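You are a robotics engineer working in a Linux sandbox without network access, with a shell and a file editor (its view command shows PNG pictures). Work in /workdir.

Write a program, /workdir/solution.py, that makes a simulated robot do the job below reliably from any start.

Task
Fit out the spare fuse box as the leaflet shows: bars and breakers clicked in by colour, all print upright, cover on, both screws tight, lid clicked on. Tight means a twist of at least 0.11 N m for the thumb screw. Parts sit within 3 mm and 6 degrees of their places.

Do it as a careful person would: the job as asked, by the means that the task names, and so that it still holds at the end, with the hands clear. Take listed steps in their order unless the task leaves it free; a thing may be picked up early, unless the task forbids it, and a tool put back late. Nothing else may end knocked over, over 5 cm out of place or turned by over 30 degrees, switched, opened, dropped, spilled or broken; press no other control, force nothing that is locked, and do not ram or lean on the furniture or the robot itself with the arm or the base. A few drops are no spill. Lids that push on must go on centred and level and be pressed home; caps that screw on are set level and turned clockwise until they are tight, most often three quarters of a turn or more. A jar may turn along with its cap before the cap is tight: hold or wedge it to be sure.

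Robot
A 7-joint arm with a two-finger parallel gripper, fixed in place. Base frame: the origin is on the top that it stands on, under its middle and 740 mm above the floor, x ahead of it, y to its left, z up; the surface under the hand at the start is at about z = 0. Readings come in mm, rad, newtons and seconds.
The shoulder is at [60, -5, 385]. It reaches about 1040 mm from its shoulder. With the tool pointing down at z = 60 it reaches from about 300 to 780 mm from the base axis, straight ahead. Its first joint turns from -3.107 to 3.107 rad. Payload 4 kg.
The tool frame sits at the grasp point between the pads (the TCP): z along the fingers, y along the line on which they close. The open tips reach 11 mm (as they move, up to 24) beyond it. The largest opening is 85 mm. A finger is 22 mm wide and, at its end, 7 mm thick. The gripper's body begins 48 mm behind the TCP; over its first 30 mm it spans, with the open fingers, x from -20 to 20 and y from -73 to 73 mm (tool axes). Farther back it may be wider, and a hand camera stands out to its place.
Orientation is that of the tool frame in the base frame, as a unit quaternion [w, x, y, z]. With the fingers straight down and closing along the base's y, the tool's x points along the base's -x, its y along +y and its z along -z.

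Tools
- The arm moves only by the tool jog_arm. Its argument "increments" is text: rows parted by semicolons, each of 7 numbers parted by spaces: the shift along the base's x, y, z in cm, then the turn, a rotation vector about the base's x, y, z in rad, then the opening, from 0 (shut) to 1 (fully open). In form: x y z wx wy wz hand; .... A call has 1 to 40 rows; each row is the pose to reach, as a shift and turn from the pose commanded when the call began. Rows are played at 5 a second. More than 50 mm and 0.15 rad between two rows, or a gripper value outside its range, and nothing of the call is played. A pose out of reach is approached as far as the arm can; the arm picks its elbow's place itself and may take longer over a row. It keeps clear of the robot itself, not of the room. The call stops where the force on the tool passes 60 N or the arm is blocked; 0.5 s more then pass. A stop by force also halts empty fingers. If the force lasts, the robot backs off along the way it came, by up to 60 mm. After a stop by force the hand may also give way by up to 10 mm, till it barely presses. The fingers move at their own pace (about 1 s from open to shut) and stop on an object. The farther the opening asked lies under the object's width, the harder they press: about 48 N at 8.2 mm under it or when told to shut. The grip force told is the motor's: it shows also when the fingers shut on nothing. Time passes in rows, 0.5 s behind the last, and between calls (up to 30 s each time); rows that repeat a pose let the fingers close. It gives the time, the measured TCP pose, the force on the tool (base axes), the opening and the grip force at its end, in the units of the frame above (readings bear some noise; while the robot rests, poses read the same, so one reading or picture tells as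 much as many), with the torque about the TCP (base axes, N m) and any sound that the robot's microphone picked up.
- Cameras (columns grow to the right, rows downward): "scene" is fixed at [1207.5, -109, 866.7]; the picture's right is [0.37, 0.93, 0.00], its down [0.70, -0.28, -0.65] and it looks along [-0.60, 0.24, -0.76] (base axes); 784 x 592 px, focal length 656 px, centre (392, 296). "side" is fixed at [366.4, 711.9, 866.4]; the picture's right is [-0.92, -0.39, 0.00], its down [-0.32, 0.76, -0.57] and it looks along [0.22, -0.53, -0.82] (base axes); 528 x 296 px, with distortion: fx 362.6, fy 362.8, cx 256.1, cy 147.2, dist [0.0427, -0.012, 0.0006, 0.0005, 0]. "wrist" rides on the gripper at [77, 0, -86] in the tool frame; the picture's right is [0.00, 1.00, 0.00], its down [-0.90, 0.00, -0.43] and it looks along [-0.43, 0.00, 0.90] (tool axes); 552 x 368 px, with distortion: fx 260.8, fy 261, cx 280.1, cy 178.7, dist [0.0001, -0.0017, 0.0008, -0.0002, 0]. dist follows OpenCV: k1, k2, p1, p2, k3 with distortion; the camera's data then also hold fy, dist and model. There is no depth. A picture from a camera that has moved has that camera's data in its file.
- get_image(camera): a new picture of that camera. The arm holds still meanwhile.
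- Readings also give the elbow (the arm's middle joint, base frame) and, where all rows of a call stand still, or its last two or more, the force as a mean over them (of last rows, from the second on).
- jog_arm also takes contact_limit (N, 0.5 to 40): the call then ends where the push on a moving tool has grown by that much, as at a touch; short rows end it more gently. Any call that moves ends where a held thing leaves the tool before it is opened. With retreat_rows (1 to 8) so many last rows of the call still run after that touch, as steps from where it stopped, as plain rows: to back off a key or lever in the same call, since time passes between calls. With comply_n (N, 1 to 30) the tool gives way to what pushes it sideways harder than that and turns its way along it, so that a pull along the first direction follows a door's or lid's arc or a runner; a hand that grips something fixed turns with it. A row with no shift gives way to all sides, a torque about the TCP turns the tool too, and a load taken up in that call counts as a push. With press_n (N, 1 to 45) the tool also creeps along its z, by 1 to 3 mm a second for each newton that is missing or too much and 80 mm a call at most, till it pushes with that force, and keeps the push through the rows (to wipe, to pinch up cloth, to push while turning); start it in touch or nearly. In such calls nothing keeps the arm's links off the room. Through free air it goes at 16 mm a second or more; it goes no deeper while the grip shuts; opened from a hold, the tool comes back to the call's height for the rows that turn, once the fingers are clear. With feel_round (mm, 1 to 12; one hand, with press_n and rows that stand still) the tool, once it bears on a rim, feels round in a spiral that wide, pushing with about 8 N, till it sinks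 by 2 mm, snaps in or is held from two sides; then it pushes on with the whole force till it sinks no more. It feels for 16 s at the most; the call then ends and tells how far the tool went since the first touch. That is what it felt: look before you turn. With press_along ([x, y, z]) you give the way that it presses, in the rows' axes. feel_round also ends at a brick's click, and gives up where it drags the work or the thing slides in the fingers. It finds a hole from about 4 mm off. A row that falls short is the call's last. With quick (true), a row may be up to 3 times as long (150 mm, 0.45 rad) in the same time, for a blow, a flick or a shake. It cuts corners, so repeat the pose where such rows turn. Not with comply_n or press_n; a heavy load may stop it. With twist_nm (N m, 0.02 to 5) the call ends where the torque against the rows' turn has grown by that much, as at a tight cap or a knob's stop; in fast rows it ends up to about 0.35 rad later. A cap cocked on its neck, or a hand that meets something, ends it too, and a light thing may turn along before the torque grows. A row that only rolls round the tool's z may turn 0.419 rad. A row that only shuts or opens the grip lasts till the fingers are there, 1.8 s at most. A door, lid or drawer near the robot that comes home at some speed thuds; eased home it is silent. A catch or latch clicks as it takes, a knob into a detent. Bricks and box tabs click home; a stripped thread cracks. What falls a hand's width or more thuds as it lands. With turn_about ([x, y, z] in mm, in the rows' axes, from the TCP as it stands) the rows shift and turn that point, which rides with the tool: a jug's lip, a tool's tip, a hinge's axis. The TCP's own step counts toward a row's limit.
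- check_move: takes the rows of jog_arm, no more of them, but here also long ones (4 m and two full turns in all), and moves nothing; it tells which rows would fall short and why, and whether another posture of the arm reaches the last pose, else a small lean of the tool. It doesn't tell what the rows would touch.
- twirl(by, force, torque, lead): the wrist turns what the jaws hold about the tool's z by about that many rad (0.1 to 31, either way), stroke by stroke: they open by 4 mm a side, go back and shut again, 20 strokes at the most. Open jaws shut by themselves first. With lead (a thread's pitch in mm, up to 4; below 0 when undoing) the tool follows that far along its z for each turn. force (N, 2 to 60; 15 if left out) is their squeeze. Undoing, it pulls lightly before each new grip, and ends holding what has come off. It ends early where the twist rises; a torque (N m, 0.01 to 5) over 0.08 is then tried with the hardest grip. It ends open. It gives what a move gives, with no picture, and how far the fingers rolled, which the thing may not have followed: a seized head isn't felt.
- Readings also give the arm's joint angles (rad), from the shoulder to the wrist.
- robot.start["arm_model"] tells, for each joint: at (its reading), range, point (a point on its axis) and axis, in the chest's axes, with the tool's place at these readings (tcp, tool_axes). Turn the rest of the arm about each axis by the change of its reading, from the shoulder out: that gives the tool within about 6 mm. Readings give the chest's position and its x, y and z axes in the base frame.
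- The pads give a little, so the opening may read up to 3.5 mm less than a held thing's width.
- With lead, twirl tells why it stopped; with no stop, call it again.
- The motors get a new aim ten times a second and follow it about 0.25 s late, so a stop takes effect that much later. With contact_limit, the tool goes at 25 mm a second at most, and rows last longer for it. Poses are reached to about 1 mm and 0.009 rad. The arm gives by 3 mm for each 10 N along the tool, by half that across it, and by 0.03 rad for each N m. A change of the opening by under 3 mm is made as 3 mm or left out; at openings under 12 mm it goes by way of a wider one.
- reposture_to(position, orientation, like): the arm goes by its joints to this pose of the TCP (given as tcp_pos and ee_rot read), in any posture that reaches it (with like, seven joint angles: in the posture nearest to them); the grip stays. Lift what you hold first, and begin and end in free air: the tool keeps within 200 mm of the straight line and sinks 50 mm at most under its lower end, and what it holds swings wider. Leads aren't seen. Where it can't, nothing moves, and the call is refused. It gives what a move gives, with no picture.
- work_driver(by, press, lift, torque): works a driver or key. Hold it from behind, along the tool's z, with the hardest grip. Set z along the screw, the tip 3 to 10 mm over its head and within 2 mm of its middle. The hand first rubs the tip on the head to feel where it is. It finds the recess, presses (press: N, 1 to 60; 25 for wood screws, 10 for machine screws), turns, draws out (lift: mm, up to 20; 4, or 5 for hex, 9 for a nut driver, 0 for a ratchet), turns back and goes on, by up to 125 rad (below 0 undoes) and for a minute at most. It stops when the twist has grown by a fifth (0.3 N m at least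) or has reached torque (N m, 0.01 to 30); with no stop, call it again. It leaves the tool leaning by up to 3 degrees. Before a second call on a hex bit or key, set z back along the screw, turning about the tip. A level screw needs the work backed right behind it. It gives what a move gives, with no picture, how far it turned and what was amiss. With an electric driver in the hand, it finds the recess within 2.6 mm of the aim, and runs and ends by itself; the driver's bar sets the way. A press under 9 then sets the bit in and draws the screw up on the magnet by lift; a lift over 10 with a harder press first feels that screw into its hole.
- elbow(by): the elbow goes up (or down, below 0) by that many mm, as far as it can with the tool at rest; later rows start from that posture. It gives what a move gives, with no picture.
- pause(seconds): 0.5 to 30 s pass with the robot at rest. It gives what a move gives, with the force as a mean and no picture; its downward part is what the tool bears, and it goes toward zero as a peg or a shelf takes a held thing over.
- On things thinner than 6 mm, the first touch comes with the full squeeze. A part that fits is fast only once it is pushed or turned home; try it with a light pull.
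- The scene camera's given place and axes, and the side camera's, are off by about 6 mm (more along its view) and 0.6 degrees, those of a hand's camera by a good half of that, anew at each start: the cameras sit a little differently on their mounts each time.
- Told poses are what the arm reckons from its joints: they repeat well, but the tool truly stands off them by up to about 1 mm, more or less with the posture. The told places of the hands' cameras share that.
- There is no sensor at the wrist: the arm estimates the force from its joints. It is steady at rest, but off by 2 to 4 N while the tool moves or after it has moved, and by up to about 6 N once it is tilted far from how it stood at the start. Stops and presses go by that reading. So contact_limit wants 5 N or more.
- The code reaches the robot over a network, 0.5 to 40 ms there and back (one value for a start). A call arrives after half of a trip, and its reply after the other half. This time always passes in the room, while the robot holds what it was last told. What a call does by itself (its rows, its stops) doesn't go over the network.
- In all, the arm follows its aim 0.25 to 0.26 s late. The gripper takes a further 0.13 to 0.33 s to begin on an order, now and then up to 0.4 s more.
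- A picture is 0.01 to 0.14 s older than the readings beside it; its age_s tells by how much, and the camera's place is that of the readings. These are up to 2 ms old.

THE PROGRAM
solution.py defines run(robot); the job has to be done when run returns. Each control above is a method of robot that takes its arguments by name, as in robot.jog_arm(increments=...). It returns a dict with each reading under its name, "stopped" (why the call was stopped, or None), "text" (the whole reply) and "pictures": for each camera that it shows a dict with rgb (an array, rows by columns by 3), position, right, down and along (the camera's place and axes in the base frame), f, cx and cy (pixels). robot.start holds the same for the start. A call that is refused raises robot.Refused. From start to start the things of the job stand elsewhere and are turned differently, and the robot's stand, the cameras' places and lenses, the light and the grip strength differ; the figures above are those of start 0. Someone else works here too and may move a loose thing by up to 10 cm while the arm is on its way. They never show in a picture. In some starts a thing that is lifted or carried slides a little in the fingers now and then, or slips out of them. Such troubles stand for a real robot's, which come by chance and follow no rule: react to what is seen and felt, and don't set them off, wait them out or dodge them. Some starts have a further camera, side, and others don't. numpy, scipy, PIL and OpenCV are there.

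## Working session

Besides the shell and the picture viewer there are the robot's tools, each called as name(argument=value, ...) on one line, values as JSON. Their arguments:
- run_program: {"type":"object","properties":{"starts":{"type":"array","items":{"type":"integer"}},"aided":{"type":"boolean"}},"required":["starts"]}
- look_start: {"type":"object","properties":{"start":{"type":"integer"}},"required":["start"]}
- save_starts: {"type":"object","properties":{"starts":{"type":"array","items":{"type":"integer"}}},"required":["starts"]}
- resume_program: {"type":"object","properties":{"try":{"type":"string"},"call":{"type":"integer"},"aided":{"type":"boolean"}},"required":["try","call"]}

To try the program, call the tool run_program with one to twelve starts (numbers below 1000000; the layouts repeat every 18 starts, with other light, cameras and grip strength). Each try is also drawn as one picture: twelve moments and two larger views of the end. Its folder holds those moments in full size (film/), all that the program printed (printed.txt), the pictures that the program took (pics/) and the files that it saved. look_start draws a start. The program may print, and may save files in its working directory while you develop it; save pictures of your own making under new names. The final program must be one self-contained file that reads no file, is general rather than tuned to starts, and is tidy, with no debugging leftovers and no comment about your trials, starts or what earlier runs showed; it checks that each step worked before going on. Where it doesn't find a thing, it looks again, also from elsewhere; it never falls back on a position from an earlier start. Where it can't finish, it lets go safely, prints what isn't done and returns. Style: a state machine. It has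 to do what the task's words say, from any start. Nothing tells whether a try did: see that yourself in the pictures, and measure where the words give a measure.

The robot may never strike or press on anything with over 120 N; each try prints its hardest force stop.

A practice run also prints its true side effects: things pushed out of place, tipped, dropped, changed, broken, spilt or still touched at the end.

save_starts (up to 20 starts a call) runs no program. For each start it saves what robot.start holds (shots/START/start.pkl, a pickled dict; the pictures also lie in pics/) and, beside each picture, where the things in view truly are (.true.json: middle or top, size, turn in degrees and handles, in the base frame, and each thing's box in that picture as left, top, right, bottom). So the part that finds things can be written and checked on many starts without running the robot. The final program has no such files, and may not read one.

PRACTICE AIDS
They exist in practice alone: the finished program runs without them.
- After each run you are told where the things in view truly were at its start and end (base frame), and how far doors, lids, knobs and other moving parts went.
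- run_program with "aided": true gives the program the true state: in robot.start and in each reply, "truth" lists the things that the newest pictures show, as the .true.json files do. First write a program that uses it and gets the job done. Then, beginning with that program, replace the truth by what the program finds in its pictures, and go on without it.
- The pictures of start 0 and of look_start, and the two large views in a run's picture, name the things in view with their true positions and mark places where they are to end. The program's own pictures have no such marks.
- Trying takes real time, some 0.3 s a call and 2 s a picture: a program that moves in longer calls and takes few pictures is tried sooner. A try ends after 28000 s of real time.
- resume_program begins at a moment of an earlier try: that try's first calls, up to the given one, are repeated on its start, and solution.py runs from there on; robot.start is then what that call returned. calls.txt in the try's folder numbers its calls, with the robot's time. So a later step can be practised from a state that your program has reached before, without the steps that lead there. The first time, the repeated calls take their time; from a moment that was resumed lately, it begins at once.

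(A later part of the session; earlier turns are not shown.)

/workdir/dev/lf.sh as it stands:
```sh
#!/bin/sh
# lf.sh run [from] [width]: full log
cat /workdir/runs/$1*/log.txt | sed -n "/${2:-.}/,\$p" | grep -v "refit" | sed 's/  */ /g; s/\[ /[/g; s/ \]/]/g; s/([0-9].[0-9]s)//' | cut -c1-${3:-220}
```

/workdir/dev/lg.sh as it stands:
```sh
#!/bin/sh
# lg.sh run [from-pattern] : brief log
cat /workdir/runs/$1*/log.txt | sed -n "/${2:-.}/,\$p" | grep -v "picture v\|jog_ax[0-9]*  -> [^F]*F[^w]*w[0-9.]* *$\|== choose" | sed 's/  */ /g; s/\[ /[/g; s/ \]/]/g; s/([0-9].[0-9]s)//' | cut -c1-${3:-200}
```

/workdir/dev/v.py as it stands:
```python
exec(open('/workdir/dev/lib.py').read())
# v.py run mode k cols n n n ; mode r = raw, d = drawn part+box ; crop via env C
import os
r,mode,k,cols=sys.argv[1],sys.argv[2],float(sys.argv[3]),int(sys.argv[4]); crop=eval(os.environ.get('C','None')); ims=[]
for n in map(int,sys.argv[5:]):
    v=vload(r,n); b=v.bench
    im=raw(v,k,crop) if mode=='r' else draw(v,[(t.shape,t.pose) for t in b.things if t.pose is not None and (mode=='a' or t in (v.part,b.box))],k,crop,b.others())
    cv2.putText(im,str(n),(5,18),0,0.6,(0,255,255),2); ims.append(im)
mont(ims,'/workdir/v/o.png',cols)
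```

run_program(starts=[3,4,9])

```text
start 3: the program ran to its end; ended at 422 s after 253 calls; force stops 0; side effects: none; picture: runs/025_start3/film.png
truly, at the start (base frame, mm): spare fuse box middle [601.0, -75.0, 39.0], turned -47.0 degrees; fuse box cover middle [911.0, -287.0, 36.0], turned 137.0 degrees; blue neutral bar middle [806.0, -78.0, 16.0], turned 72.0 degrees; green earth bar middle [643.0, 91.0, 16.0], turned 143.0 degrees; wide main switch module middle [582.0, 153.0, 28.0], turned 36.0 degrees; six amp breaker middle [356.0, 165.0, 48.0], turned 135.0 degrees; ten amp breaker middle [451.0, 69.0, 48.0], turned 135.0 degrees; twenty amp breaker middle [470.0, 209.0, 48.0], turned 135.0 degrees; twenty-five amp breaker middle [404.0, 117.0, 48.0], turned 135.0 degrees; thirty-two amp breaker middle [423.0, 256.0, 48.0], turned 135.0 degrees; thumb screw middle [441.0, 4.0, 20.0], turned 130.0 degrees; thumb screw middle [300.0, -27.0, 10.0], turned -38.0 degrees; smoked lid middle [704.0, -290.0, 20.0], turned -58.0 degrees; fuse box board middle [605.0, -60.0, 13.0], turned 135.0 degrees; fuse box leaflet middle [437.0, -311.0, 133.0], turned 134.0 degrees
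truly, at the end (base frame, mm): spare fuse box middle [601.0, -75.0, 39.0], turned -47.0 degrees; fuse box cover middle [911.0, -287.0, 36.0], turned 137.0 degrees; blue neutral bar middle [614.0, -8.0, 42.0], turned 133.0 degrees; green earth bar middle [492.0, -184.0, 9.0], turned 133.0 degrees; wide main switch module middle [582.0, 153.0, 28.0], turned 36.0 degrees; six amp breaker middle [356.0, 165.0, 48.0], turned 135.0 degrees; ten amp breaker middle [451.0, 69.0, 48.0], turned 135.0 degrees; twenty amp breaker middle [470.0, 209.0, 48.0], turned 135.0 degrees; twenty-five amp breaker middle [404.0, 117.0, 48.0], turned 135.0 degrees; thirty-two amp breaker middle [423.0, 256.0, 48.0], turned 135.0 degrees; thumb screw middle [442.0, 6.0, 20.0], turned 56.0 degrees; thumb screw middle [300.0, -27.0, 10.0], turned -38.0 degrees; smoked lid middle [704.0, -291.0, 20.0], turned -58.0 degrees; fuse box leaflet middle [421.0, -327.0, 133.0], turned 137.0 degrees; fuse box board middle [605.0, -60.0, 13.0], turned 135.0 degrees
blue bar: it is not where it was
blue bar: it is not where it was
green bar: it is not where it was
green bar: it is not where it was
green bar: it is not where it was
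green bar: it is not where it was
green bar: it does not go into its place
green bar: it has slid too far in the fingers
green bar: there is no room to set it down
green bar: it has slid too far in the fingers
green bar: there is no room to set it down
Not done: green bar not fitted, main switch not fitted, green breaker not fitted, red breaker not fitted, blue breaker not fitted, yellow breaker not fitted, purple breaker not fitted, cover not fitted, left screw not fitted, right screw not fitted, lid not fitted, left screw not tight, right screw not tight

start 4: the program ran to its end; ended at 220 s after 115 calls; force stops 0; side effects: none; picture: runs/025_start4/film.png
truly, at the start (base frame, mm): spare fuse box middle [547.0, -11.0, 39.0], turned -39.0 degrees; fuse box cover middle [853.0, -196.0, 36.0], turned -34.0 degrees; blue neutral bar middle [745.0, 31.0, 10.0], turned 133.0 degrees; green earth bar middle [595.0, 164.0, 16.0], turned 152.0 degrees; wide main switch module middle [474.0, 177.0, 28.0], turned -55.0 degrees; six amp breaker middle [320.0, 200.0, 48.0], turned 135.0 degrees; ten amp breaker middle [416.0, 105.0, 48.0], turned 135.0 degrees; twenty amp breaker middle [435.0, 244.0, 48.0], turned 135.0 degrees; twenty-five amp breaker middle [368.0, 152.0, 48.0], turned 135.0 degrees; thirty-two amp breaker middle [387.0, 291.0, 48.0], turned 135.0 degrees; thumb screw middle [339.0, 54.0, 27.0], turned 135.0 degrees; thumb screw middle [262.0, 42.0, 10.0], turned 87.0 degrees; smoked lid middle [711.0, -324.0, 20.0], turned 68.0 degrees
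truly, at the end (base frame, mm): spare fuse box middle [547.0, -11.0, 39.0], turned -39.0 degrees; fuse box cover middle [853.0, -196.0, 36.0], turned -34.0 degrees; blue neutral bar middle [556.0, -18.0, 35.0], turned -59.0 degrees; green earth bar middle [595.0, 164.0, 16.0], turned 152.0 degrees; wide main switch module middle [474.0, 177.0, 28.0], turned -56.0 degrees; six amp breaker middle [320.0, 200.0, 48.0], turned 135.0 degrees; ten amp breaker middle [416.0, 105.0, 48.0], turned 135.0 degrees; twenty amp breaker middle [435.0, 244.0, 48.0], turned 135.0 degrees; twenty-five amp breaker middle [368.0, 152.0, 48.0], turned 135.0 degrees; thirty-two amp breaker middle [387.0, 291.0, 48.0], turned 135.0 degrees; thumb screw middle [339.0, 54.0, 27.0], turned 135.0 degrees; thumb screw middle [262.0, 42.0, 10.0], turned 87.0 degrees; smoked lid middle [711.0, -324.0, 20.0], turned 68.0 degrees; fuse box board middle [569.0, -25.0, 13.0], turned 135.0 degrees; fuse box leaflet middle [347.0, -232.0, 133.0], turned 131.0 degrees
blue bar: no way leads there
blue bar: there is no room to set it down
blue bar: no way leads there
blue bar: there is no room to set it down
blue bar: no way leads there
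blue bar: there is no room to set it down
blue bar: no way leads there
blue bar: there is no room to set it down
blue bar: no way leads there
Not done: blue bar not fitted, green bar not fitted, main switch not fitted, green breaker not fitted, red breaker not fitted, blue breaker not fitted, yellow breaker not fitted, purple breaker not fitted, cover not fitted, left screw not fitted, right screw not fitted, lid not fitted, left screw not tight, right screw not tight

start 9: the program ran to its end; ended at 1403 s after 629 calls; force stops 0; side effects: none; picture: runs/025_start9/film.png
truly, at the start (base frame, mm): spare fuse box middle [615.0, 23.0, 39.0], turned 135.0 degrees; fuse box cover middle [948.0, -164.0, 36.0], turned 141.0 degrees; blue neutral bar middle [748.0, 57.0, 16.0], turned -72.0 degrees; green earth bar middle [665.0, 168.0, 16.0], turned -168.0 degrees; wide main switch module middle [564.0, 271.0, 28.0], turned -17.0 degrees; six amp breaker middle [391.0, 272.0, 48.0], turned 135.0 degrees; ten amp breaker middle [486.0, 177.0, 48.0], turned 135.0 degrees; twenty amp breaker middle [505.0, 316.0, 48.0], turned 135.0 degrees; twenty-five amp breaker middle [439.0, 224.0, 48.0], turned 135.0 degrees; thirty-two amp breaker middle [458.0, 364.0, 48.0], turned 135.0 degrees; thumb screw middle [430.0, 101.0, 20.0], turned -139.0 degrees; thumb screw middle [332.0, 95.0, 10.0], turned 161.0 degrees; smoked lid middle [823.0, -278.0, 20.0], turned -74.0 degrees; fuse box board middle [640.0, 48.0, 13.0], turned 135.0 degrees
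truly, at the end (base frame, mm): spare fuse box middle [616.0, 24.0, 39.0], turned 135.0 degrees; fuse box cover middle [616.0, 25.0, 58.0], turned 135.0 degrees; blue neutral bar middle [605.0, -43.0, 42.0], turned 135.0 degrees; green earth bar middle [549.0, 14.0, 42.0], turned 134.0 degrees; wide main switch module middle [648.0, -8.0, 56.0], turned 135.0 degrees; six amp breaker middle [629.0, 12.0, 56.0], turned 135.0 degrees; ten amp breaker middle [616.0, 24.0, 56.0], turned 135.0 degrees; twenty amp breaker middle [603.0, 37.0, 56.0], turned 135.0 degrees; twenty-five amp breaker middle [590.0, 50.0, 56.0], turned 135.0 degrees; thirty-two amp breaker middle [578.0, 62.0, 56.0], turned 135.0 degrees; thumb screw middle [541.0, 98.0, 72.0], turned 110.0 degrees; thumb screw middle [690.0, -50.0, 72.0], turned 6.0 degrees; smoked lid middle [616.0, 25.0, 89.0], turned -45.0 degrees; fuse box board middle [640.0, 48.0, 13.0], turned 135.0 degrees; fuse box leaflet middle [476.0, -200.0, 133.0], turned 139.0 degrees
green bar: it does not go into its place
solution.py:2111: UserWarning: Gimbal lock detected. Setting third angle to zero since it is not possible to uniquely determine all angles.
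  r = f(self, *a, **k); log('  ', name, fmt(self, a, r, before), f'({time.process_time()-t:.1f}s)'); return r
right screw: it does not go into its place
right screw: it does not go into its place
right screw: there is no room to set it down
right screw: it does not go into its place
right screw: there is no room to set it down
lid: it does not go into its place
lid: it did not click, and stands 7.5 mm proud
The fuse box is fitted out.
```

```bash
cd /workdir; for n in 3 4 9; do ls -l --time-style=full-iso runs/025_start$n/start.pk runs/025_start$n/log.txt | cut -c30-; done; dev/lg.sh 025_start3 . 175 | grep -v "refit\|conta=7.0 ->[^s]*$" | head -150
```

```text
8 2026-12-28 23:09:31.069728652 +0000 runs/025_start3/log.txt
6 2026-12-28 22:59:55.593598063 +0000 runs/025_start3/start.pk
9 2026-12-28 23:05:38.598408449 +0000 runs/025_start4/log.txt
7 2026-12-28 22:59:57.003878399 +0000 runs/025_start4/start.pk
4 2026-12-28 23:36:58.155158468 +0000 runs/025_start9/log.txt
5 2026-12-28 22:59:56.564795535 +0000 runs/025_start9/start.pk
== find_board fuse box #0 t=0 real=0
== find_leaflet fuse box #2 t=1 real=3
 #3 t=8 reposx1 -> [628.5 -22.3 390.4] F[2.3 -0.4 -1.] w85.2 
 leaflet 0.52 [507.1 -250.5 5.7] rpy [60. -0. 134.3]
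== survey fuse box #6 t=9 real=12
 find fuse box True [599.8 -82.6 10.7] rpy [-0.1 -0.2 -47.1] 
 find cover True [911. -289.4 11.5] rpy [0. -0.1 136.4] 
 find purple breaker True [424.2 254.7 9.4] rpy [-0. 0. 134.6] 
 find yellow breaker True [404.9 115.2 10.2] rpy [0. -0. 135.1] 
 find blue breaker True [471.6 206.8 10.2] rpy [0. 0. 134.6] 
 find red breaker True [452.4 67.4 10.4] rpy [0.1 -0. 134.9] 
 find green breaker True [357. 163.3 10.] rpy [0. 0. 134.9] 
 find main switch True [545.7 144.4 28.4] rpy [-75. -90. -95.4] 
 find blue bar True [796.3 -77.3 18.] rpy [90. 0. 71.9] 
 find green bar True [638. 80. 16.2] rpy [90. 0. 142.8] 
 find screw holder True [360. 32.3 10.7] rpy [0. 0. 135.] 
 find left screw True [430.2 9.5 20.2] rpy [-90.8 89.5 -123.8] 
 find right screw True [312.2 -37.7 10.5] rpy [90. 84.6 -127.3] 
 find lid True [704.1 -292.6 10.5] rpy [0. 0. 121.8] 
== locate blue bar #20 t=30 real=71
 find blue bar True [796.4 -76.5 17.8] rpy [90. -0. 71.2] moved [0.13 0.78 -0.19] 0.7deg 
== reach blue bar #24 t=58 real=93
 plan final=False w=56.0 tool [0. 16.6 5.8] rpy [0. -82.5 90.] lean 8>7 goal [722.2 16.3 16.] rpy [90. -0. -45.1] 
== approach blue bar #25 t=64 real=100
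 track blue bar True moved [0.03 -0.11 0.14] 0.2deg 
 track blue bar True moved [0.04 0.01 -0.02] 0.1deg 
 track blue bar True moved [-0.03 0.05 0.01] 0.1deg 
== grasp blue bar #30 t=70 real=108
 in_hand 0.50 n188 intool moved [0.35 0.38 0.04] 0.2deg inbox [132.5 142.5 67.4] rpy [89.9 -0.1 119.2] 
== set_down blue bar #33 t=74 real=115
 in_hand 0.49 n188 intool moved [-0.43 -0. -0.24] 0.2deg inbox [13.9 152.2 35.6] rpy [89.9 0.1 1.9] 
 #37 t=82 jog_ax9 conta=5 -> [716.9 12. 35.4] F[-0.1 1.9 1.8] w56.0 stopped in row 8: the force on the tool changed by as much a 
== locate blue bar #39 t=85 real=132
 #40 t=87 elbowx1 by=24.37615205538998 -> [722. 16.2 124.5] F[0.6 0.2 1.] w66.0 
 find blue bar True [722.7 16.2 16.3] rpy [90. 0. -45.2] moved [0.53 -0.09 0.31] 0.0deg 
== reach blue bar #44 t=90 real=138
 plan final=False w=56.0 tool [0. 17.1 22.4] rpy [180. -52.5 -90.] lean 38>53 goal [731.7 -9.5 10.] rpy [-0. 0. 134.9] 
== approach blue bar #45 t=92 real=140
 track blue bar True moved [-0.05 0.05 -0.04] 0.0deg 
 track blue bar True moved [-0.02 0.15 -0.11] 0.1deg 
 track blue bar False moved [0. 0. 0.] 0.0deg 
!! TROUBLE blue bar it is not where it was
== locate blue bar #51 t=100 real=150
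 find blue bar True [722.7 15.4 17.4] rpy [90. -0. -45.3] moved [0.06 -1.02 1.25] 0.1deg 
== reach blue bar #55 t=105 real=156
 plan final=False w=56.0 tool [0. 17.1 22.4] rpy [180. -52.5 -90.] lean 37>53 goal [731.7 -9.5 10.] rpy [-0. 0. 134.9] 
== approach blue bar #56 t=110 real=160
 track blue bar True moved [-0.14 0.14 -0.6] 0.0deg 
 track blue bar True moved [-0.08 0.1 -0.07] 0.0deg 
 track blue bar False moved [0. 0. 0.] 0.0deg 
!! TROUBLE blue bar it is not where it was
== locate blue bar #62 t=117 real=169
 find blue bar True [722.5 16.3 16.1] rpy [90. 0. -45.1] moved [-0.01 0.59 -0.68] 0.2deg 
== reach blue bar #66 t=121 real=175
 plan final=False w=56.0 tool [0. 17.1 23.7] rpy [180. 37.5 90.] lean 53>38 goal [714. 8.2 10.] rpy [-0. 0. 134.9] 
== approach blue bar #68 t=128 real=181
 track blue bar True moved [-0.03 -0.3 0.17] 0.2deg 
 track blue bar True moved [-0.19 -0.23 0.25] 0.2deg 
 track blue bar True moved [0. -0.26 0.24] 0.2deg 
== grasp blue bar #73 t=134 real=188
 in_hand 0.57 n188 intool moved [-0.08 0.61 -0.3] 0.2deg inbox [14.4 151. 66.6] rpy [90.4 0.2 1.9] 
== set_down blue bar #76 t=138 real=194
 #77 t=142 elbowx1 by=119.76143886784382 -> [705.5 -0.8 93.6] F[-0.8 -3.8 -0.7] w56.0 
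 in_hand 0.56 n188 intool moved [-0.68 -0.15 -0.7] 0.2deg inbox [14. 140.4 30.2] rpy [-0.4 0.3 -177.7] 
 #82 t=153 jog_ax9 conta=5 -> [702.7 -4.1 34.6] F[0.4 -1.6 2.] w56.0 stopped in row 8: the force on the tool changed by as much a 
== locate blue bar #84 t=156 real=217
 #87 t=159 elbowx1 by=21.71474905713069 -> [716.5 19.1 124.1] F[1.8 -0.8 0.6] w66.0 
 find blue bar True [715.9 7.6 13.1] rpy [-0. 0. 134.7] moved [1.86 -0.66 3.07] 0.1deg 
== reach blue bar #89 t=163 real=224
 plan final=True w=56.0 tool [0. 1. 21.7] rpy [180. -0. -90.] lean 0>0 goal [615.3 -10.3 31.5] rpy [0.2 0.2 132.8] 
== approach blue bar #90 t=166 real=227
 track blue bar True moved [0.17 0.02 -0.34] 0.0deg 
 track blue bar True moved [0.18 -0.01 -0.53] 0.0deg 
 track blue bar True moved [0.15 -0.24 -0.01] 0.1deg 
== grasp blue bar #95 t=172 real=234
 in_hand 0.47 n202 intool moved [0.16 0.87 -0.06] 0.4deg inbox [17.1 141.4 61.5] rpy [-0.7 -0.3 -178.2] 
== bring blue bar #98 t=176 real=241
 in_hand 0.40 n202 intool moved [0.27 0.93 -0.06] 0.3deg inbox [-40.8 55. 66.4] rpy [0.1 0.3 180.] 
 track fuse box True moved [0.1 0.23 0.06] 0.3deg 
 in_hand 0.38 n202 intool moved [0.59 0.74 0.2] 0.3deg inbox [-39.9 55.8 34.9] rpy [-0.1 0.1 180.] 
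 track fuse box True moved [0.03 -0.42 -0.45] 0.3deg 
== seat blue bar #102 t=180 real=248
 #104 t=184 jog_ax10 conta=7.0 -> [613.4 -10.7 55.6] F[0.5 2. 1.2] w56.0 stopped in row 9: the force on the tool changed by as much a 
 in_hand 0.47 n202 intool moved [0.15 1.12 0.03] 0.6deg inbox [-40. 55.4 23.8] rpy [0.3 -0.1 179.9] 
== press blue bar #105 t=184 real=256
 #112 t=192 jog_ax3 -> [613. -10.4 54.5] F[0. 2. 24.4] w56.0 ['heard: snap']
== note blue bar #115 t=196 real=283
== locate green bar #115 t=196 real=283
 find green bar True [638. 79.9 17.] rpy [90. -0. 142.7] moved [0.02 -0.09 0.84] 0.1deg 
== reach green bar #119 t=201 real=290
 plan final=False w=23.0 tool [0. 19.9 11.5] rpy [-90. 0. 180.] lean 0>0 goal [704.5 34.1 16.] rpy [90. -0. -45.1] 
 #120 t=206 elbowx1 by=31.74142239272851 -> [654.3 84.4 119.4] F[0.5 0. 0.8] w66.0 
== approach green bar #122 t=212 real=301
 track green bar True moved [-0.23 0.05 0.17] 0.1deg 
 track green bar True moved [-0.15 0. 0.14] 0.0deg 
 track green bar True moved [-0.11 -0.05 0.03] 0.1deg 
== grasp green bar #127 t=218 real=308
 in_hand 0.55 n138 intool moved [-0.35 0.7 0.18] 0.8deg inbox [-90.7 133. 66.9] rpy [90. 0.2 -171.1] 
== set_down green bar #130 t=221 real=315
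 in_hand SLID 0.57 n168 intool moved [-4.09 0.22 1.82] 2.6deg inbox [-7.7 149.4 34.2] rpy [87.6 -0.1 1.2] 
 #135 t=232 jog_ax9 conta=5 -> [693.3 27.8 37.3] F[0.5 0.1 -0.2] w22.8 stopped in row 9: the force on the tool changed by as much a 
== locate green bar #137 t=234 real=332
 find green bar True [703.8 33.9 17.] rpy [82.4 3.6 -45.1] moved [-0.75 -0.18 0.99] 8.4deg 
== reach green bar #141 t=239 real=338
 plan final=False w=56.0 tool [0. 15.6 23.6] rpy [180. -45. -90.] lean 38>45 goal [749.3 -27.2 10.] rpy [-0. 0. 134.9] 
== approach green bar #143 t=247 real=345
 track green bar True moved [-0.89 0.09 0.57] 8.4deg 
 track green bar False moved [0. 0. 0.] 0.0deg 
!! TROUBLE green bar it is not where it was
== locate green bar #147 t=253 real=351
 #150 t=256 elbowx1 by=27.284621495353576 -> [696.7 35.4 120.3] F[0. 0.3 1.4] w65.5 
 find green bar True [703.5 34.7 17.6] rpy [90. -0. -44.6] moved [0.6 0.76 0.01] 0.4deg 
== reach green bar #152 t=260 real=359
 plan final=False w=56.0 tool [0. 15.7 22.5] rpy [180. -52.5 -90.] lean 37>53 goal [731.7 -9.5 10.] rpy [-0. 0. 134.9] 
== approach green bar #153 t=264 real=362
 track green bar True moved [-0.14 0.12 -0.65] 0.0deg 
 track green bar True moved [-0.06 0.09 -0.27] 0.0deg 
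 track green bar False moved [0. 0. 0.] 0.0deg 
!! TROUBLE green bar it is not where it was
== locate green bar #159 t=272 real=372
 #160 t=274 elbowx1 by=15.6197404811644 -> [667.2 -1.7 117.6] F[0.9 -0.5 0.7] w65.5 
 #163 t=277 elbowx1 by=16.935385420253965 -> [697.5 36.6 119.3] F[0.9 1.4 -0.1] w65.5 
 find green bar True [703.6 34.5 17.8] rpy [90. -0. -44.6] moved [0.3 -0.4 1.16] 0.0deg 
== reach green bar #165 t=280 real=379
 plan final=False w=56.0 tool [0. 15.7 22.5] rpy [180. -52.5 -90.] lean 37>53 goal [731.7 -9.5 10.] rpy [-0. 0. 134.9] 
== approach green bar #166 t=285 real=383
 track green bar True moved [-0.25 0.15 -0.89] 0.1deg 
 track green bar True moved [-0.02 0.05 -0.16] 0.0deg 
 track green bar False moved [0. 0. 0.] 0.0deg 
!! TROUBLE green bar it is not where it was
== locate green bar #172 t=292 real=391
 #173 t=294 elbowx1 by=15.895648060013855 -> [666.2 -0.8 118.] F[0.8 -1.6 0.4] w65.5 
 #176 t=297 elbowx1 by=15.868158033202462 -> [697.9 36.2 119.1] F[1.6 0.6 1.2] w65.5 
 find green bar True [703.8 35.2 16.1] rpy [90. 0. -44.3] moved [0.42 0.43 -0.62] 0.3deg 
== reach green bar #178 t=299 real=397
 plan final=False w=56.0 tool [0. 17.1 22.4] rpy [180. -52.5 -90.] lean 38>53 goal [731.7 -9.5 10.] rpy [-0. 0. 134.9] 
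== approach green bar #179 t=301 real=399
 track green bar True moved [-0.05 0.07 0.13] 0.1deg 
 track green bar True moved [-0.13 -0.13 0.33] 0.1deg 
 track green bar False moved [0. 0. 0.] 0.0deg 
!! TROUBLE green bar it is not where it was
== locate green bar #185 t=309 real=408
 #186 t=310 elbowx1 by=15.585576182272916 -> [668.2 -1. 119.3] F[-0.1 -0.1 0.4] w65.5 
 #189 t=314 elbowx1 by=15.54534335960932 -> [697.4 36.5 119.6] F[0.3 -0.3 0.4] w65.5 
 find green bar True [703.8 35.5 15.6] rpy [90. 0. -44.5] moved [0.26 0.43 -1.02] 0.2deg 
== reach green bar #191 t=315 real=415
 plan final=False w=56.0 tool [0. 17. 23.6] rpy [180. 45. 90.] lean 45>45 goal [678.8 43.7 10.] rpy [-0. -0. -0.1] 
== approach green bar #193 t=322 real=422
 track green bar True moved [-0.54 -0.98 0.79] 0.1deg 
 track green bar True moved [0.07 -0.17 0.21] 0.1deg 
```

View /workdir/runs/025_start3/film.png

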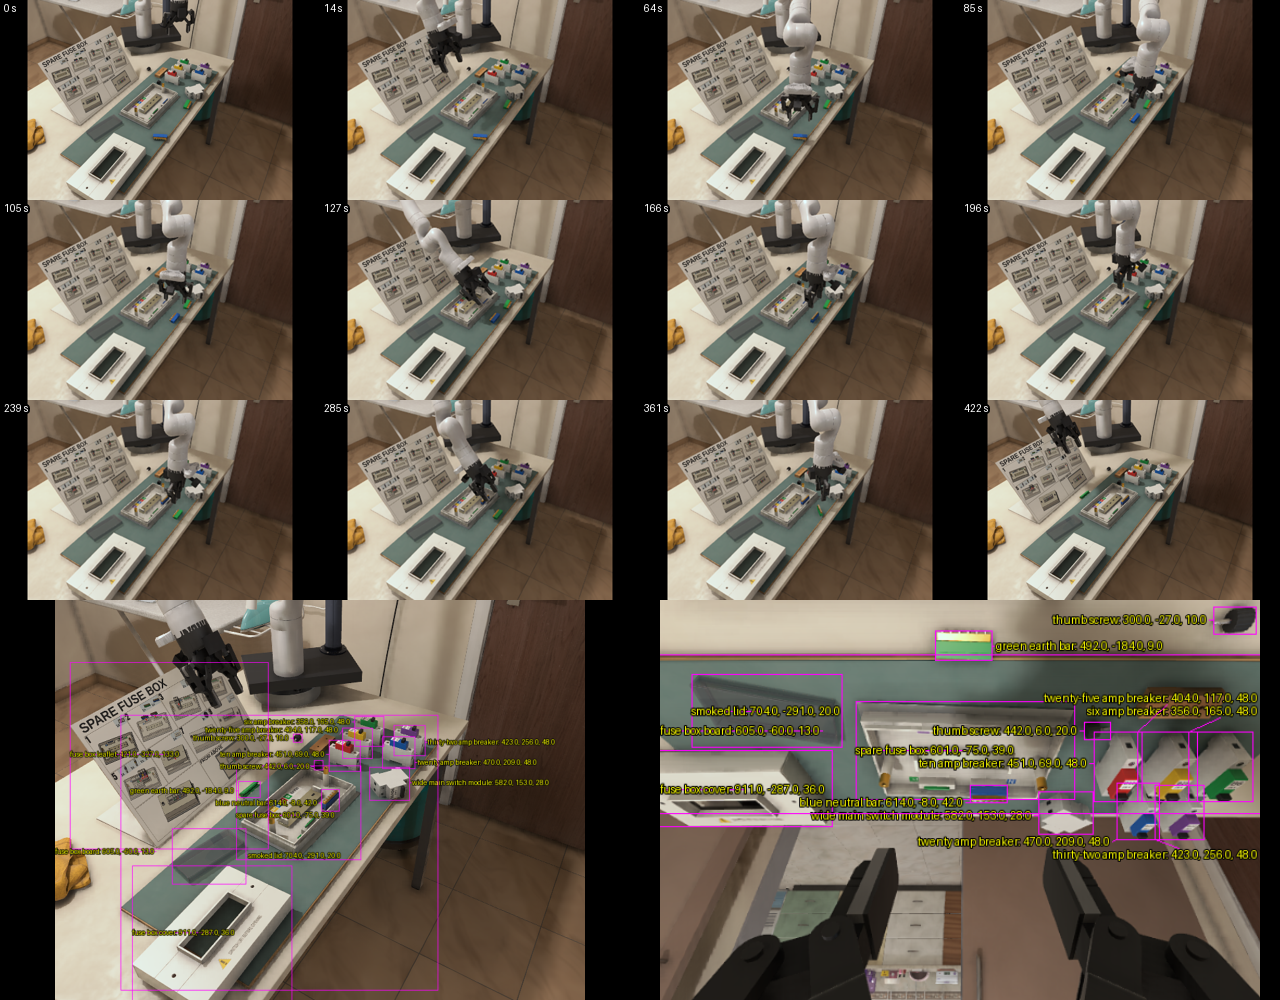

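```bash
cd /workdir; dev/lf.sh 025_start3 "== approach green bar #193" 175 | grep -v "picture v\|jog_ax[0-9]* -> [^s]*$" | tail -n +8 | head -70; grep -B6 "track.*False" runs/025_start3/log.txt | grep "picture\|refit\|False" | cut -c1-120 | head -24
```

```text
 in_hand 0.48 n194 intool moved [0.36 0.08 -0.06] 0.2deg inbox [-12.5 150.4 66.5] rpy [90.4 -0.2 2.2] 
== set_down green bar #201 t=332 real=436
 #202 t=337 elbowx1 by=91.7328097520325 -> [686.6 17.7 93.6] F[0.7 -2.6 -1.1] w56.0 
 in_hand 0.44 n192 intool moved [-0.64 0.35 -0.46] 0.3deg inbox [-35.5 138.3 30.1] rpy [0.5 -0.3 46.8] 
 #205 t=344 jog_ax3 conta=7.0 -> [678.8 60.1 40.9] F[-0.1 2.7 1.6] w56.0 
 #206 t=346 jog_ax9 conta=5 -> [679. 60.5 36.] F[0.1 2.2 1.] w56.0 stopped in row 8: the force on the tool changed by as much a 
== locate green bar #208 t=349 real=460
 #209 t=351 elbowx1 by=39.93553045321164 -> [679.5 95.6 119.5] F[1.1 1.2 1.3] w66.0 
 find green bar True [679.1 40.5 12.7] rpy [-0. 0. 179.5] moved [0.34 -3.16 2.65] 179.6deg 
== reach green bar #213 t=357 real=468
 plan final=True w=56.0 tool [0. -2. 22.7] rpy [180. -0. -90.] lean 0>0 goal [669.7 -68.9 31.5] rpy [-0. -0. -46.9] 
== approach green bar #214 t=361 real=471
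 track green bar True moved [0.16 0.06 -0.17] 0.1deg 
 #216 t=364 jog_ax5 conta=7.0 -> [678.8 42.8 69.3] F[0.2 1.5 0.] w66.0 
 track green bar True moved [0.14 -0.01 -0.03] 0.1deg 
 #218 t=366 jog_ax4 conta=7.0 -> [678.8 42.6 35.4] F[0.6 -0.6 -0.5] w66.0 
 track green bar True moved [0.16 0. 0.07] 0.0deg 
== grasp green bar #219 t=366 real=480
 in_hand 0.44 n202 intool moved [0.49 0.89 0.25] 0.6deg inbox [-32.6 137.9 62.] rpy [-0.7 -0.1 -133.9] 
== bring green bar #222 t=370 real=486
 in_hand 0.45 n202 intool moved [1.13 -0.55 0.76] 0.3deg inbox [41.2 54. 65.7] rpy [0.3 -0. 0.3] 
 track fuse box True moved [-0.26 0.64 0.25] 0.3deg 
 #226 t=381 jog_ax4 conta=7.0 -> [668.1 -68.7 69.1] F[0.6 0.3 -0.3] w56.0 
 in_hand 0.47 n202 intool moved [1.14 -0.44 0.69] 0.2deg inbox [39.6 55. 34.7] rpy [0.3 0.2 -0.2] 
 track fuse box True moved [-0.08 0.37 -0.01] 0.1deg 
== seat green bar #227 t=381 real=505
 #229 t=385 jog_ax10 conta=7.0 -> [668.5 -68.4 57.3] F[0.6 1.3 1.4] w56.0 stopped in row 9: the force on the tool changed by as much a 
 in_hand SLID 0.51 n200 intool moved [1.57 -0.43 1.28] 6.7deg inbox [40.1 54.7 22.4] rpy [-6.7 -0.3 -0.2] 
!! TROUBLE green bar it does not go into its place
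== bring green bar #231 t=387 real=515
 #232 t=389 elbowx1 by=43.04515291028417 -> [668.4 -68.8 117.] F[0.9 1.3 -0.1] w56.0 
 in_hand SLID 0.56 n193 intool moved [5.51 -0.03 -0.48] 48.2deg inbox [39.3 49.5 66.1] rpy [-48.1 -2.2 -2.2] 
 track fuse box True moved [0.24 -0.64 -0.24] 0.0deg 
!! TROUBLE green bar it has slid too far in the fingers
== recover green bar #234 t=390 real=520
 find fuse box True [601.8 -77.5 10.6] rpy [0. -0.1 -47.2] moved [-0.29 -0.51 0.12] 0.2deg 
 in_hand 0.53 n193 intool moved [-0.57 0.13 -0.08] 0.1deg inbox [3. -134.7 182.1] rpy [-24.9 -1.4 -0.9] 
!! TROUBLE green bar there is no room to set it down
== bring green bar #240 t=396 real=535
 in_hand 0.50 n193 intool moved [-0.66 0.07 -0.28] 0.1deg inbox [39.4 55.7 65.9] rpy [-0.1 -0.3 -0.2] 
 track fuse box True moved [-0.99 1.18 -0.74] 0.3deg 
!! TROUBLE green bar it has slid too far in the fingers
== recover green bar #242 t=400 real=540
 #244 t=405 elbowx1 by=47.2241010831184 -> [657.2 -80.9 154.1] F[0.1 -0.7 -0.3] w56.0 
 find fuse box True [602. -77.5 10.5] rpy [0. -0.1 -47.2] moved [1.2 -1.16 0.6] 0.2deg 
 in_hand 0.53 n193 intool moved [-0.2 -0.02 0.13] 0.0deg inbox [0.7 -135.3 182.] rpy [-25. -1.6 -0.9] 
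!! TROUBLE green bar there is no room to set it down
== give_up green bar #249 t=409 real=562
 #250 t=417 jog_ax39 conta=7.0 -> [497.3 -174.6 84.9] F[2.1 -0.1 -1.] w56.0 stopped in row 28: the force on the tool changed by as much 
   refit blue bar x1 0.46 n208 moved [-0.01  0.49 -0.23] 0.1deg (0.1s)
   refit blue bar x4 0.62 n852 moved [-0.02  0.15 -0.11] 0.1deg (0.2s)
   #50 picture v021
   refit blue bar x1 0.00 n0 moved [-0.  0.  0.] 0.0deg (0.1s)
   track blue bar False moved [0. 0. 0.] 0.0deg (0.2s)
   refit blue bar x1 0.44 n208 moved [ 0.05  0.93 -0.42] 0.3deg (0.1s)
   refit blue bar x4 0.65 n824 moved [-0.08  0.1  -0.07] 0.0deg (0.2s)
   #61 picture v026
   refit blue bar x1 -0.00 n0 moved [0. 0. 0.] 0.0deg (0.1s)
   track blue bar False moved [0. 0. 0.] 0.0deg (0.2s)
   refit green bar x1 0.43 n208 moved [-1.67 -0.29  1.02] 8.4deg (0.1s)
   refit green bar x3 0.52 n488 moved [-0.89  0.09  0.57] 8.4deg (0.1s)
   #146 picture v053
   refit green bar x1 0.23 n65 moved [-2.23 -0.14 -0.03] 1.1deg (0.1s)
   track green bar False moved [0. 0. 0.] 0.0deg (0.2s)
   refit green bar x1 0.35 n180 moved [-0.17  0.56 -0.45] 0.1deg (0.1s)
   refit green bar x4 0.61 n797 moved [-0.06  0.09 -0.27] 0.0deg (0.2s)
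   #158 picture v058
   refit green bar x1 -0.13 n0 moved [-0.  0.  0.] 0.0deg (0.1s)
   track green bar False moved [0. 0. 0.] 0.0deg (0.2s)
   refit green bar x1 0.37 n194 moved [ 0.35  0.6  -0.4 ] 0.1deg (0.1s)
   refit green bar x4 0.60 n811 moved [-0.02  0.05 -0.16] 0.0deg (0.2s)
   #171 picture v063
   refit green bar x1 -0.13 n0 moved [-0.  0.  0.] 0.0deg (0.1s)
```

```bash
cd /workdir; cat dev/lib.py | head -60; grep -n "picture v" runs/025_start3/log.txt | sed -n '86,96p' | tr '\n' ' '; python3 dev/v.py 025_start3 d 0.8 3 20 21 53 88 89 90
```

```text
import glob,pickle,sys,time,json
for _f in sorted(glob.glob('/workdir/src/*.py')): exec(compile(open(_f).read(),_f,'exec'))
np.set_printoptions(precision=2,suppress=True,linewidth=170)
def draw(view,items,k=3,crop=None,others=(),rot=True,pad=25):
    im=np.clip(255*(np.clip(view.picture['rgb']/255.,0,1))**0.8,0,255).astype(np.uint8)[:,:,::-1]
    im=cv2.resize(im,None,fx=k,fy=k,interpolation=cv2.INTER_CUBIC); allp=[]
    for shape,T in items:
        o=Outline(shape,T,view,[x for x in others if x[1] is not T],3); m,w=o.misses(T,0.9); allp.append(o.pixels)
        for p,ww in zip(o.pixels,w/o.worth):
            cv2.circle(im,tuple(int(v) for v in np.round(((p+.5)*k-.5)*4)),4,(0,255,0) if ww>.4 else (0,0,255),-1,cv2.LINE_AA,2)
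    if crop=='auto':
        p=np.concatenate(allp)
        crop=None if len(p)==0 else [int(max(0,p[:,0].min()-pad)),int(max(0,p[:,1].min()-pad)),int(p[:,0].max()+pad),int(p[:,1].max()+pad)]
    if crop: im=im[int(crop[1]*k):int(crop[3]*k),int(crop[0]*k):int(crop[2]*k)]
    return np.ascontiguousarray(im[::-1,::-1]) if rot else im
def mont(ims,out,cols=3,maxw=1900):
    h=max(i.shape[0] for i in ims); w=max(i.shape[1] for i in ims)
    ims=[cv2.copyMakeBorder(i,0,h-i.shape[0],0,w-i.shape[1],0) for i in ims]
    while len(ims)%cols: ims.append(ims[0]*0)
    m=np.vstack([np.hstack(ims[i:i+cols]) for i in range(0,len(ims),cols)])
    if m.shape[1]>maxw: m=cv2.resize(m,None,fx=maxw/m.shape[1],fy=maxw/m.shape[1],interpolation=cv2.INTER_AREA)
    cv2.imwrite(out,m)
def show(T): return f"{np.round(T[:3,3],2)} rpy {np.round(Rotation.from_matrix(T[:3,:3]).as_euler('xyz',degrees=True),2)}"
def dims(shape,Ts,viewsets,reach=3,others=()):
    """how far each distinct face coordinate should move"""
    keys={};rows=[]
    for i,(T,views) in enumerate(zip(Ts,viewsets)):
        for v in views:
            o=Outline(shape,T,v,others,reach); m,w=o.misses(T,1.2); S=o.slopes(T,apply(T,shape.middle)); loc=S[:,:3]@T[:3,:3]
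            for p,mm,ww,s,l in zip(o.points,m,w,S,loc):
                r={('T',i,k):s[k] for k in range(6)}
                rod=[q for q in shape.rods if abs(np.hypot(p[0]-q[0],p[1]-q[1])-q[2])<.02 and q[3]-.02<p[2]<q[4]+.02]
                if rod:
                    q=rod[-1]; r[('r',round(q[2],1))]=l[:2]@unit(p[:2]-q[:2]); r[('x',abs(round(q[0],1)))]=l[0]*np.sign(q[0])
                    if min(abs(p[2]-q[3]),abs(p[2]-q[4]))<.02: r[('z',round(p[2],1))]=l[2]
                else:
                    for a in range(3):
                        if np.abs(np.r_[shape.low[:,a],shape.high[:,a]]-p[a]).min()<1e-6: r[('xyz'[a],abs(round(p[a],1)))]=l[a]*(np.sign(p[a]) if a<2 else 1)
                for k in r: keys.setdefault(k,len(keys))
                rows.append((r,mm,ww))
    A=np.zeros((len(rows),len(keys))); b=np.array([r[1] for r in rows]); w0=np.array([r[2] for r in rows])
    for j,(r,_,_) in enumerate(rows):
        for k,v in r.items(): A[j,keys[k]]=v
    reg=np.array([(1e-3 if k[2]<3 else 1) if k[0]=='T' else 1. for k in keys]); w=w0
    for it in range(5):
        H=(A.T*w)@A+np.diag(reg); x=np.linalg.solve(H,(A.T*w)@b); w=w0/(1+((b-A@x)/.5)**2)
    sd=np.sqrt(np.diag(np.linalg.inv(H)))
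    for a in 'xyzr': print(a,' '.join(f"{k[1]:g}>{k[1]+x[j]:.1f}"+('?' if sd[j]>.45 else '') for k,j in sorted((k,j) for k,j in keys.items() if k[0]==a) if sd[j]<.8))
def wire(im,view,boxes,k,col=(0,255,0)):
    S=grid([-1,1],[-1,1],[-1,1])
    for c,a,h in zip(*boxes):
        p=(view.project(c+(S*h)@a.T)+.5)*k-.5
        for i in range(8):
            for j in range(i):
                if (S[i]!=S[j]).sum()==1: cv2.line(im,tuple(int(x) for x in p[i]),tuple(int(x) for x in p[j]),col,1,cv2.LINE_AA)
    return im
def big(view,k,gam=0.6): return cv2.resize((255*(view.picture['rgb'][:,:,::-1]/255.)**gam).astype(np.uint8),None,fx=k,fy=k,interpolation=cv2.INTER_CUBIC)
def ld(run,n):
    d=pickle.load(open(f'/workdir/runs/{run}/{n}.pkl','rb')); d['p']=list(d['pictures'].values())[0]; return d
NAMES={'spare fuse box':'box','fuse box cover':'cover','blue neutral bar':'bbar','green earth bar':'gbar','wide main switch module':'main','six amp breaker':'green','ten amp breaker':'red','twenty amp breaker':'blue','twenty-five amp breaker':'yellow','thirty-two amp breaker':'purple','thumb screw':'screw','smoked lid':'lid'}
506:   #237 picture v086 508:   #239 picture v087 512:   #240 picture v088 517:   #242 picture v089 526:   #246 picture v090 528:   #248 picture v091 532:   #249 picture v092 
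```

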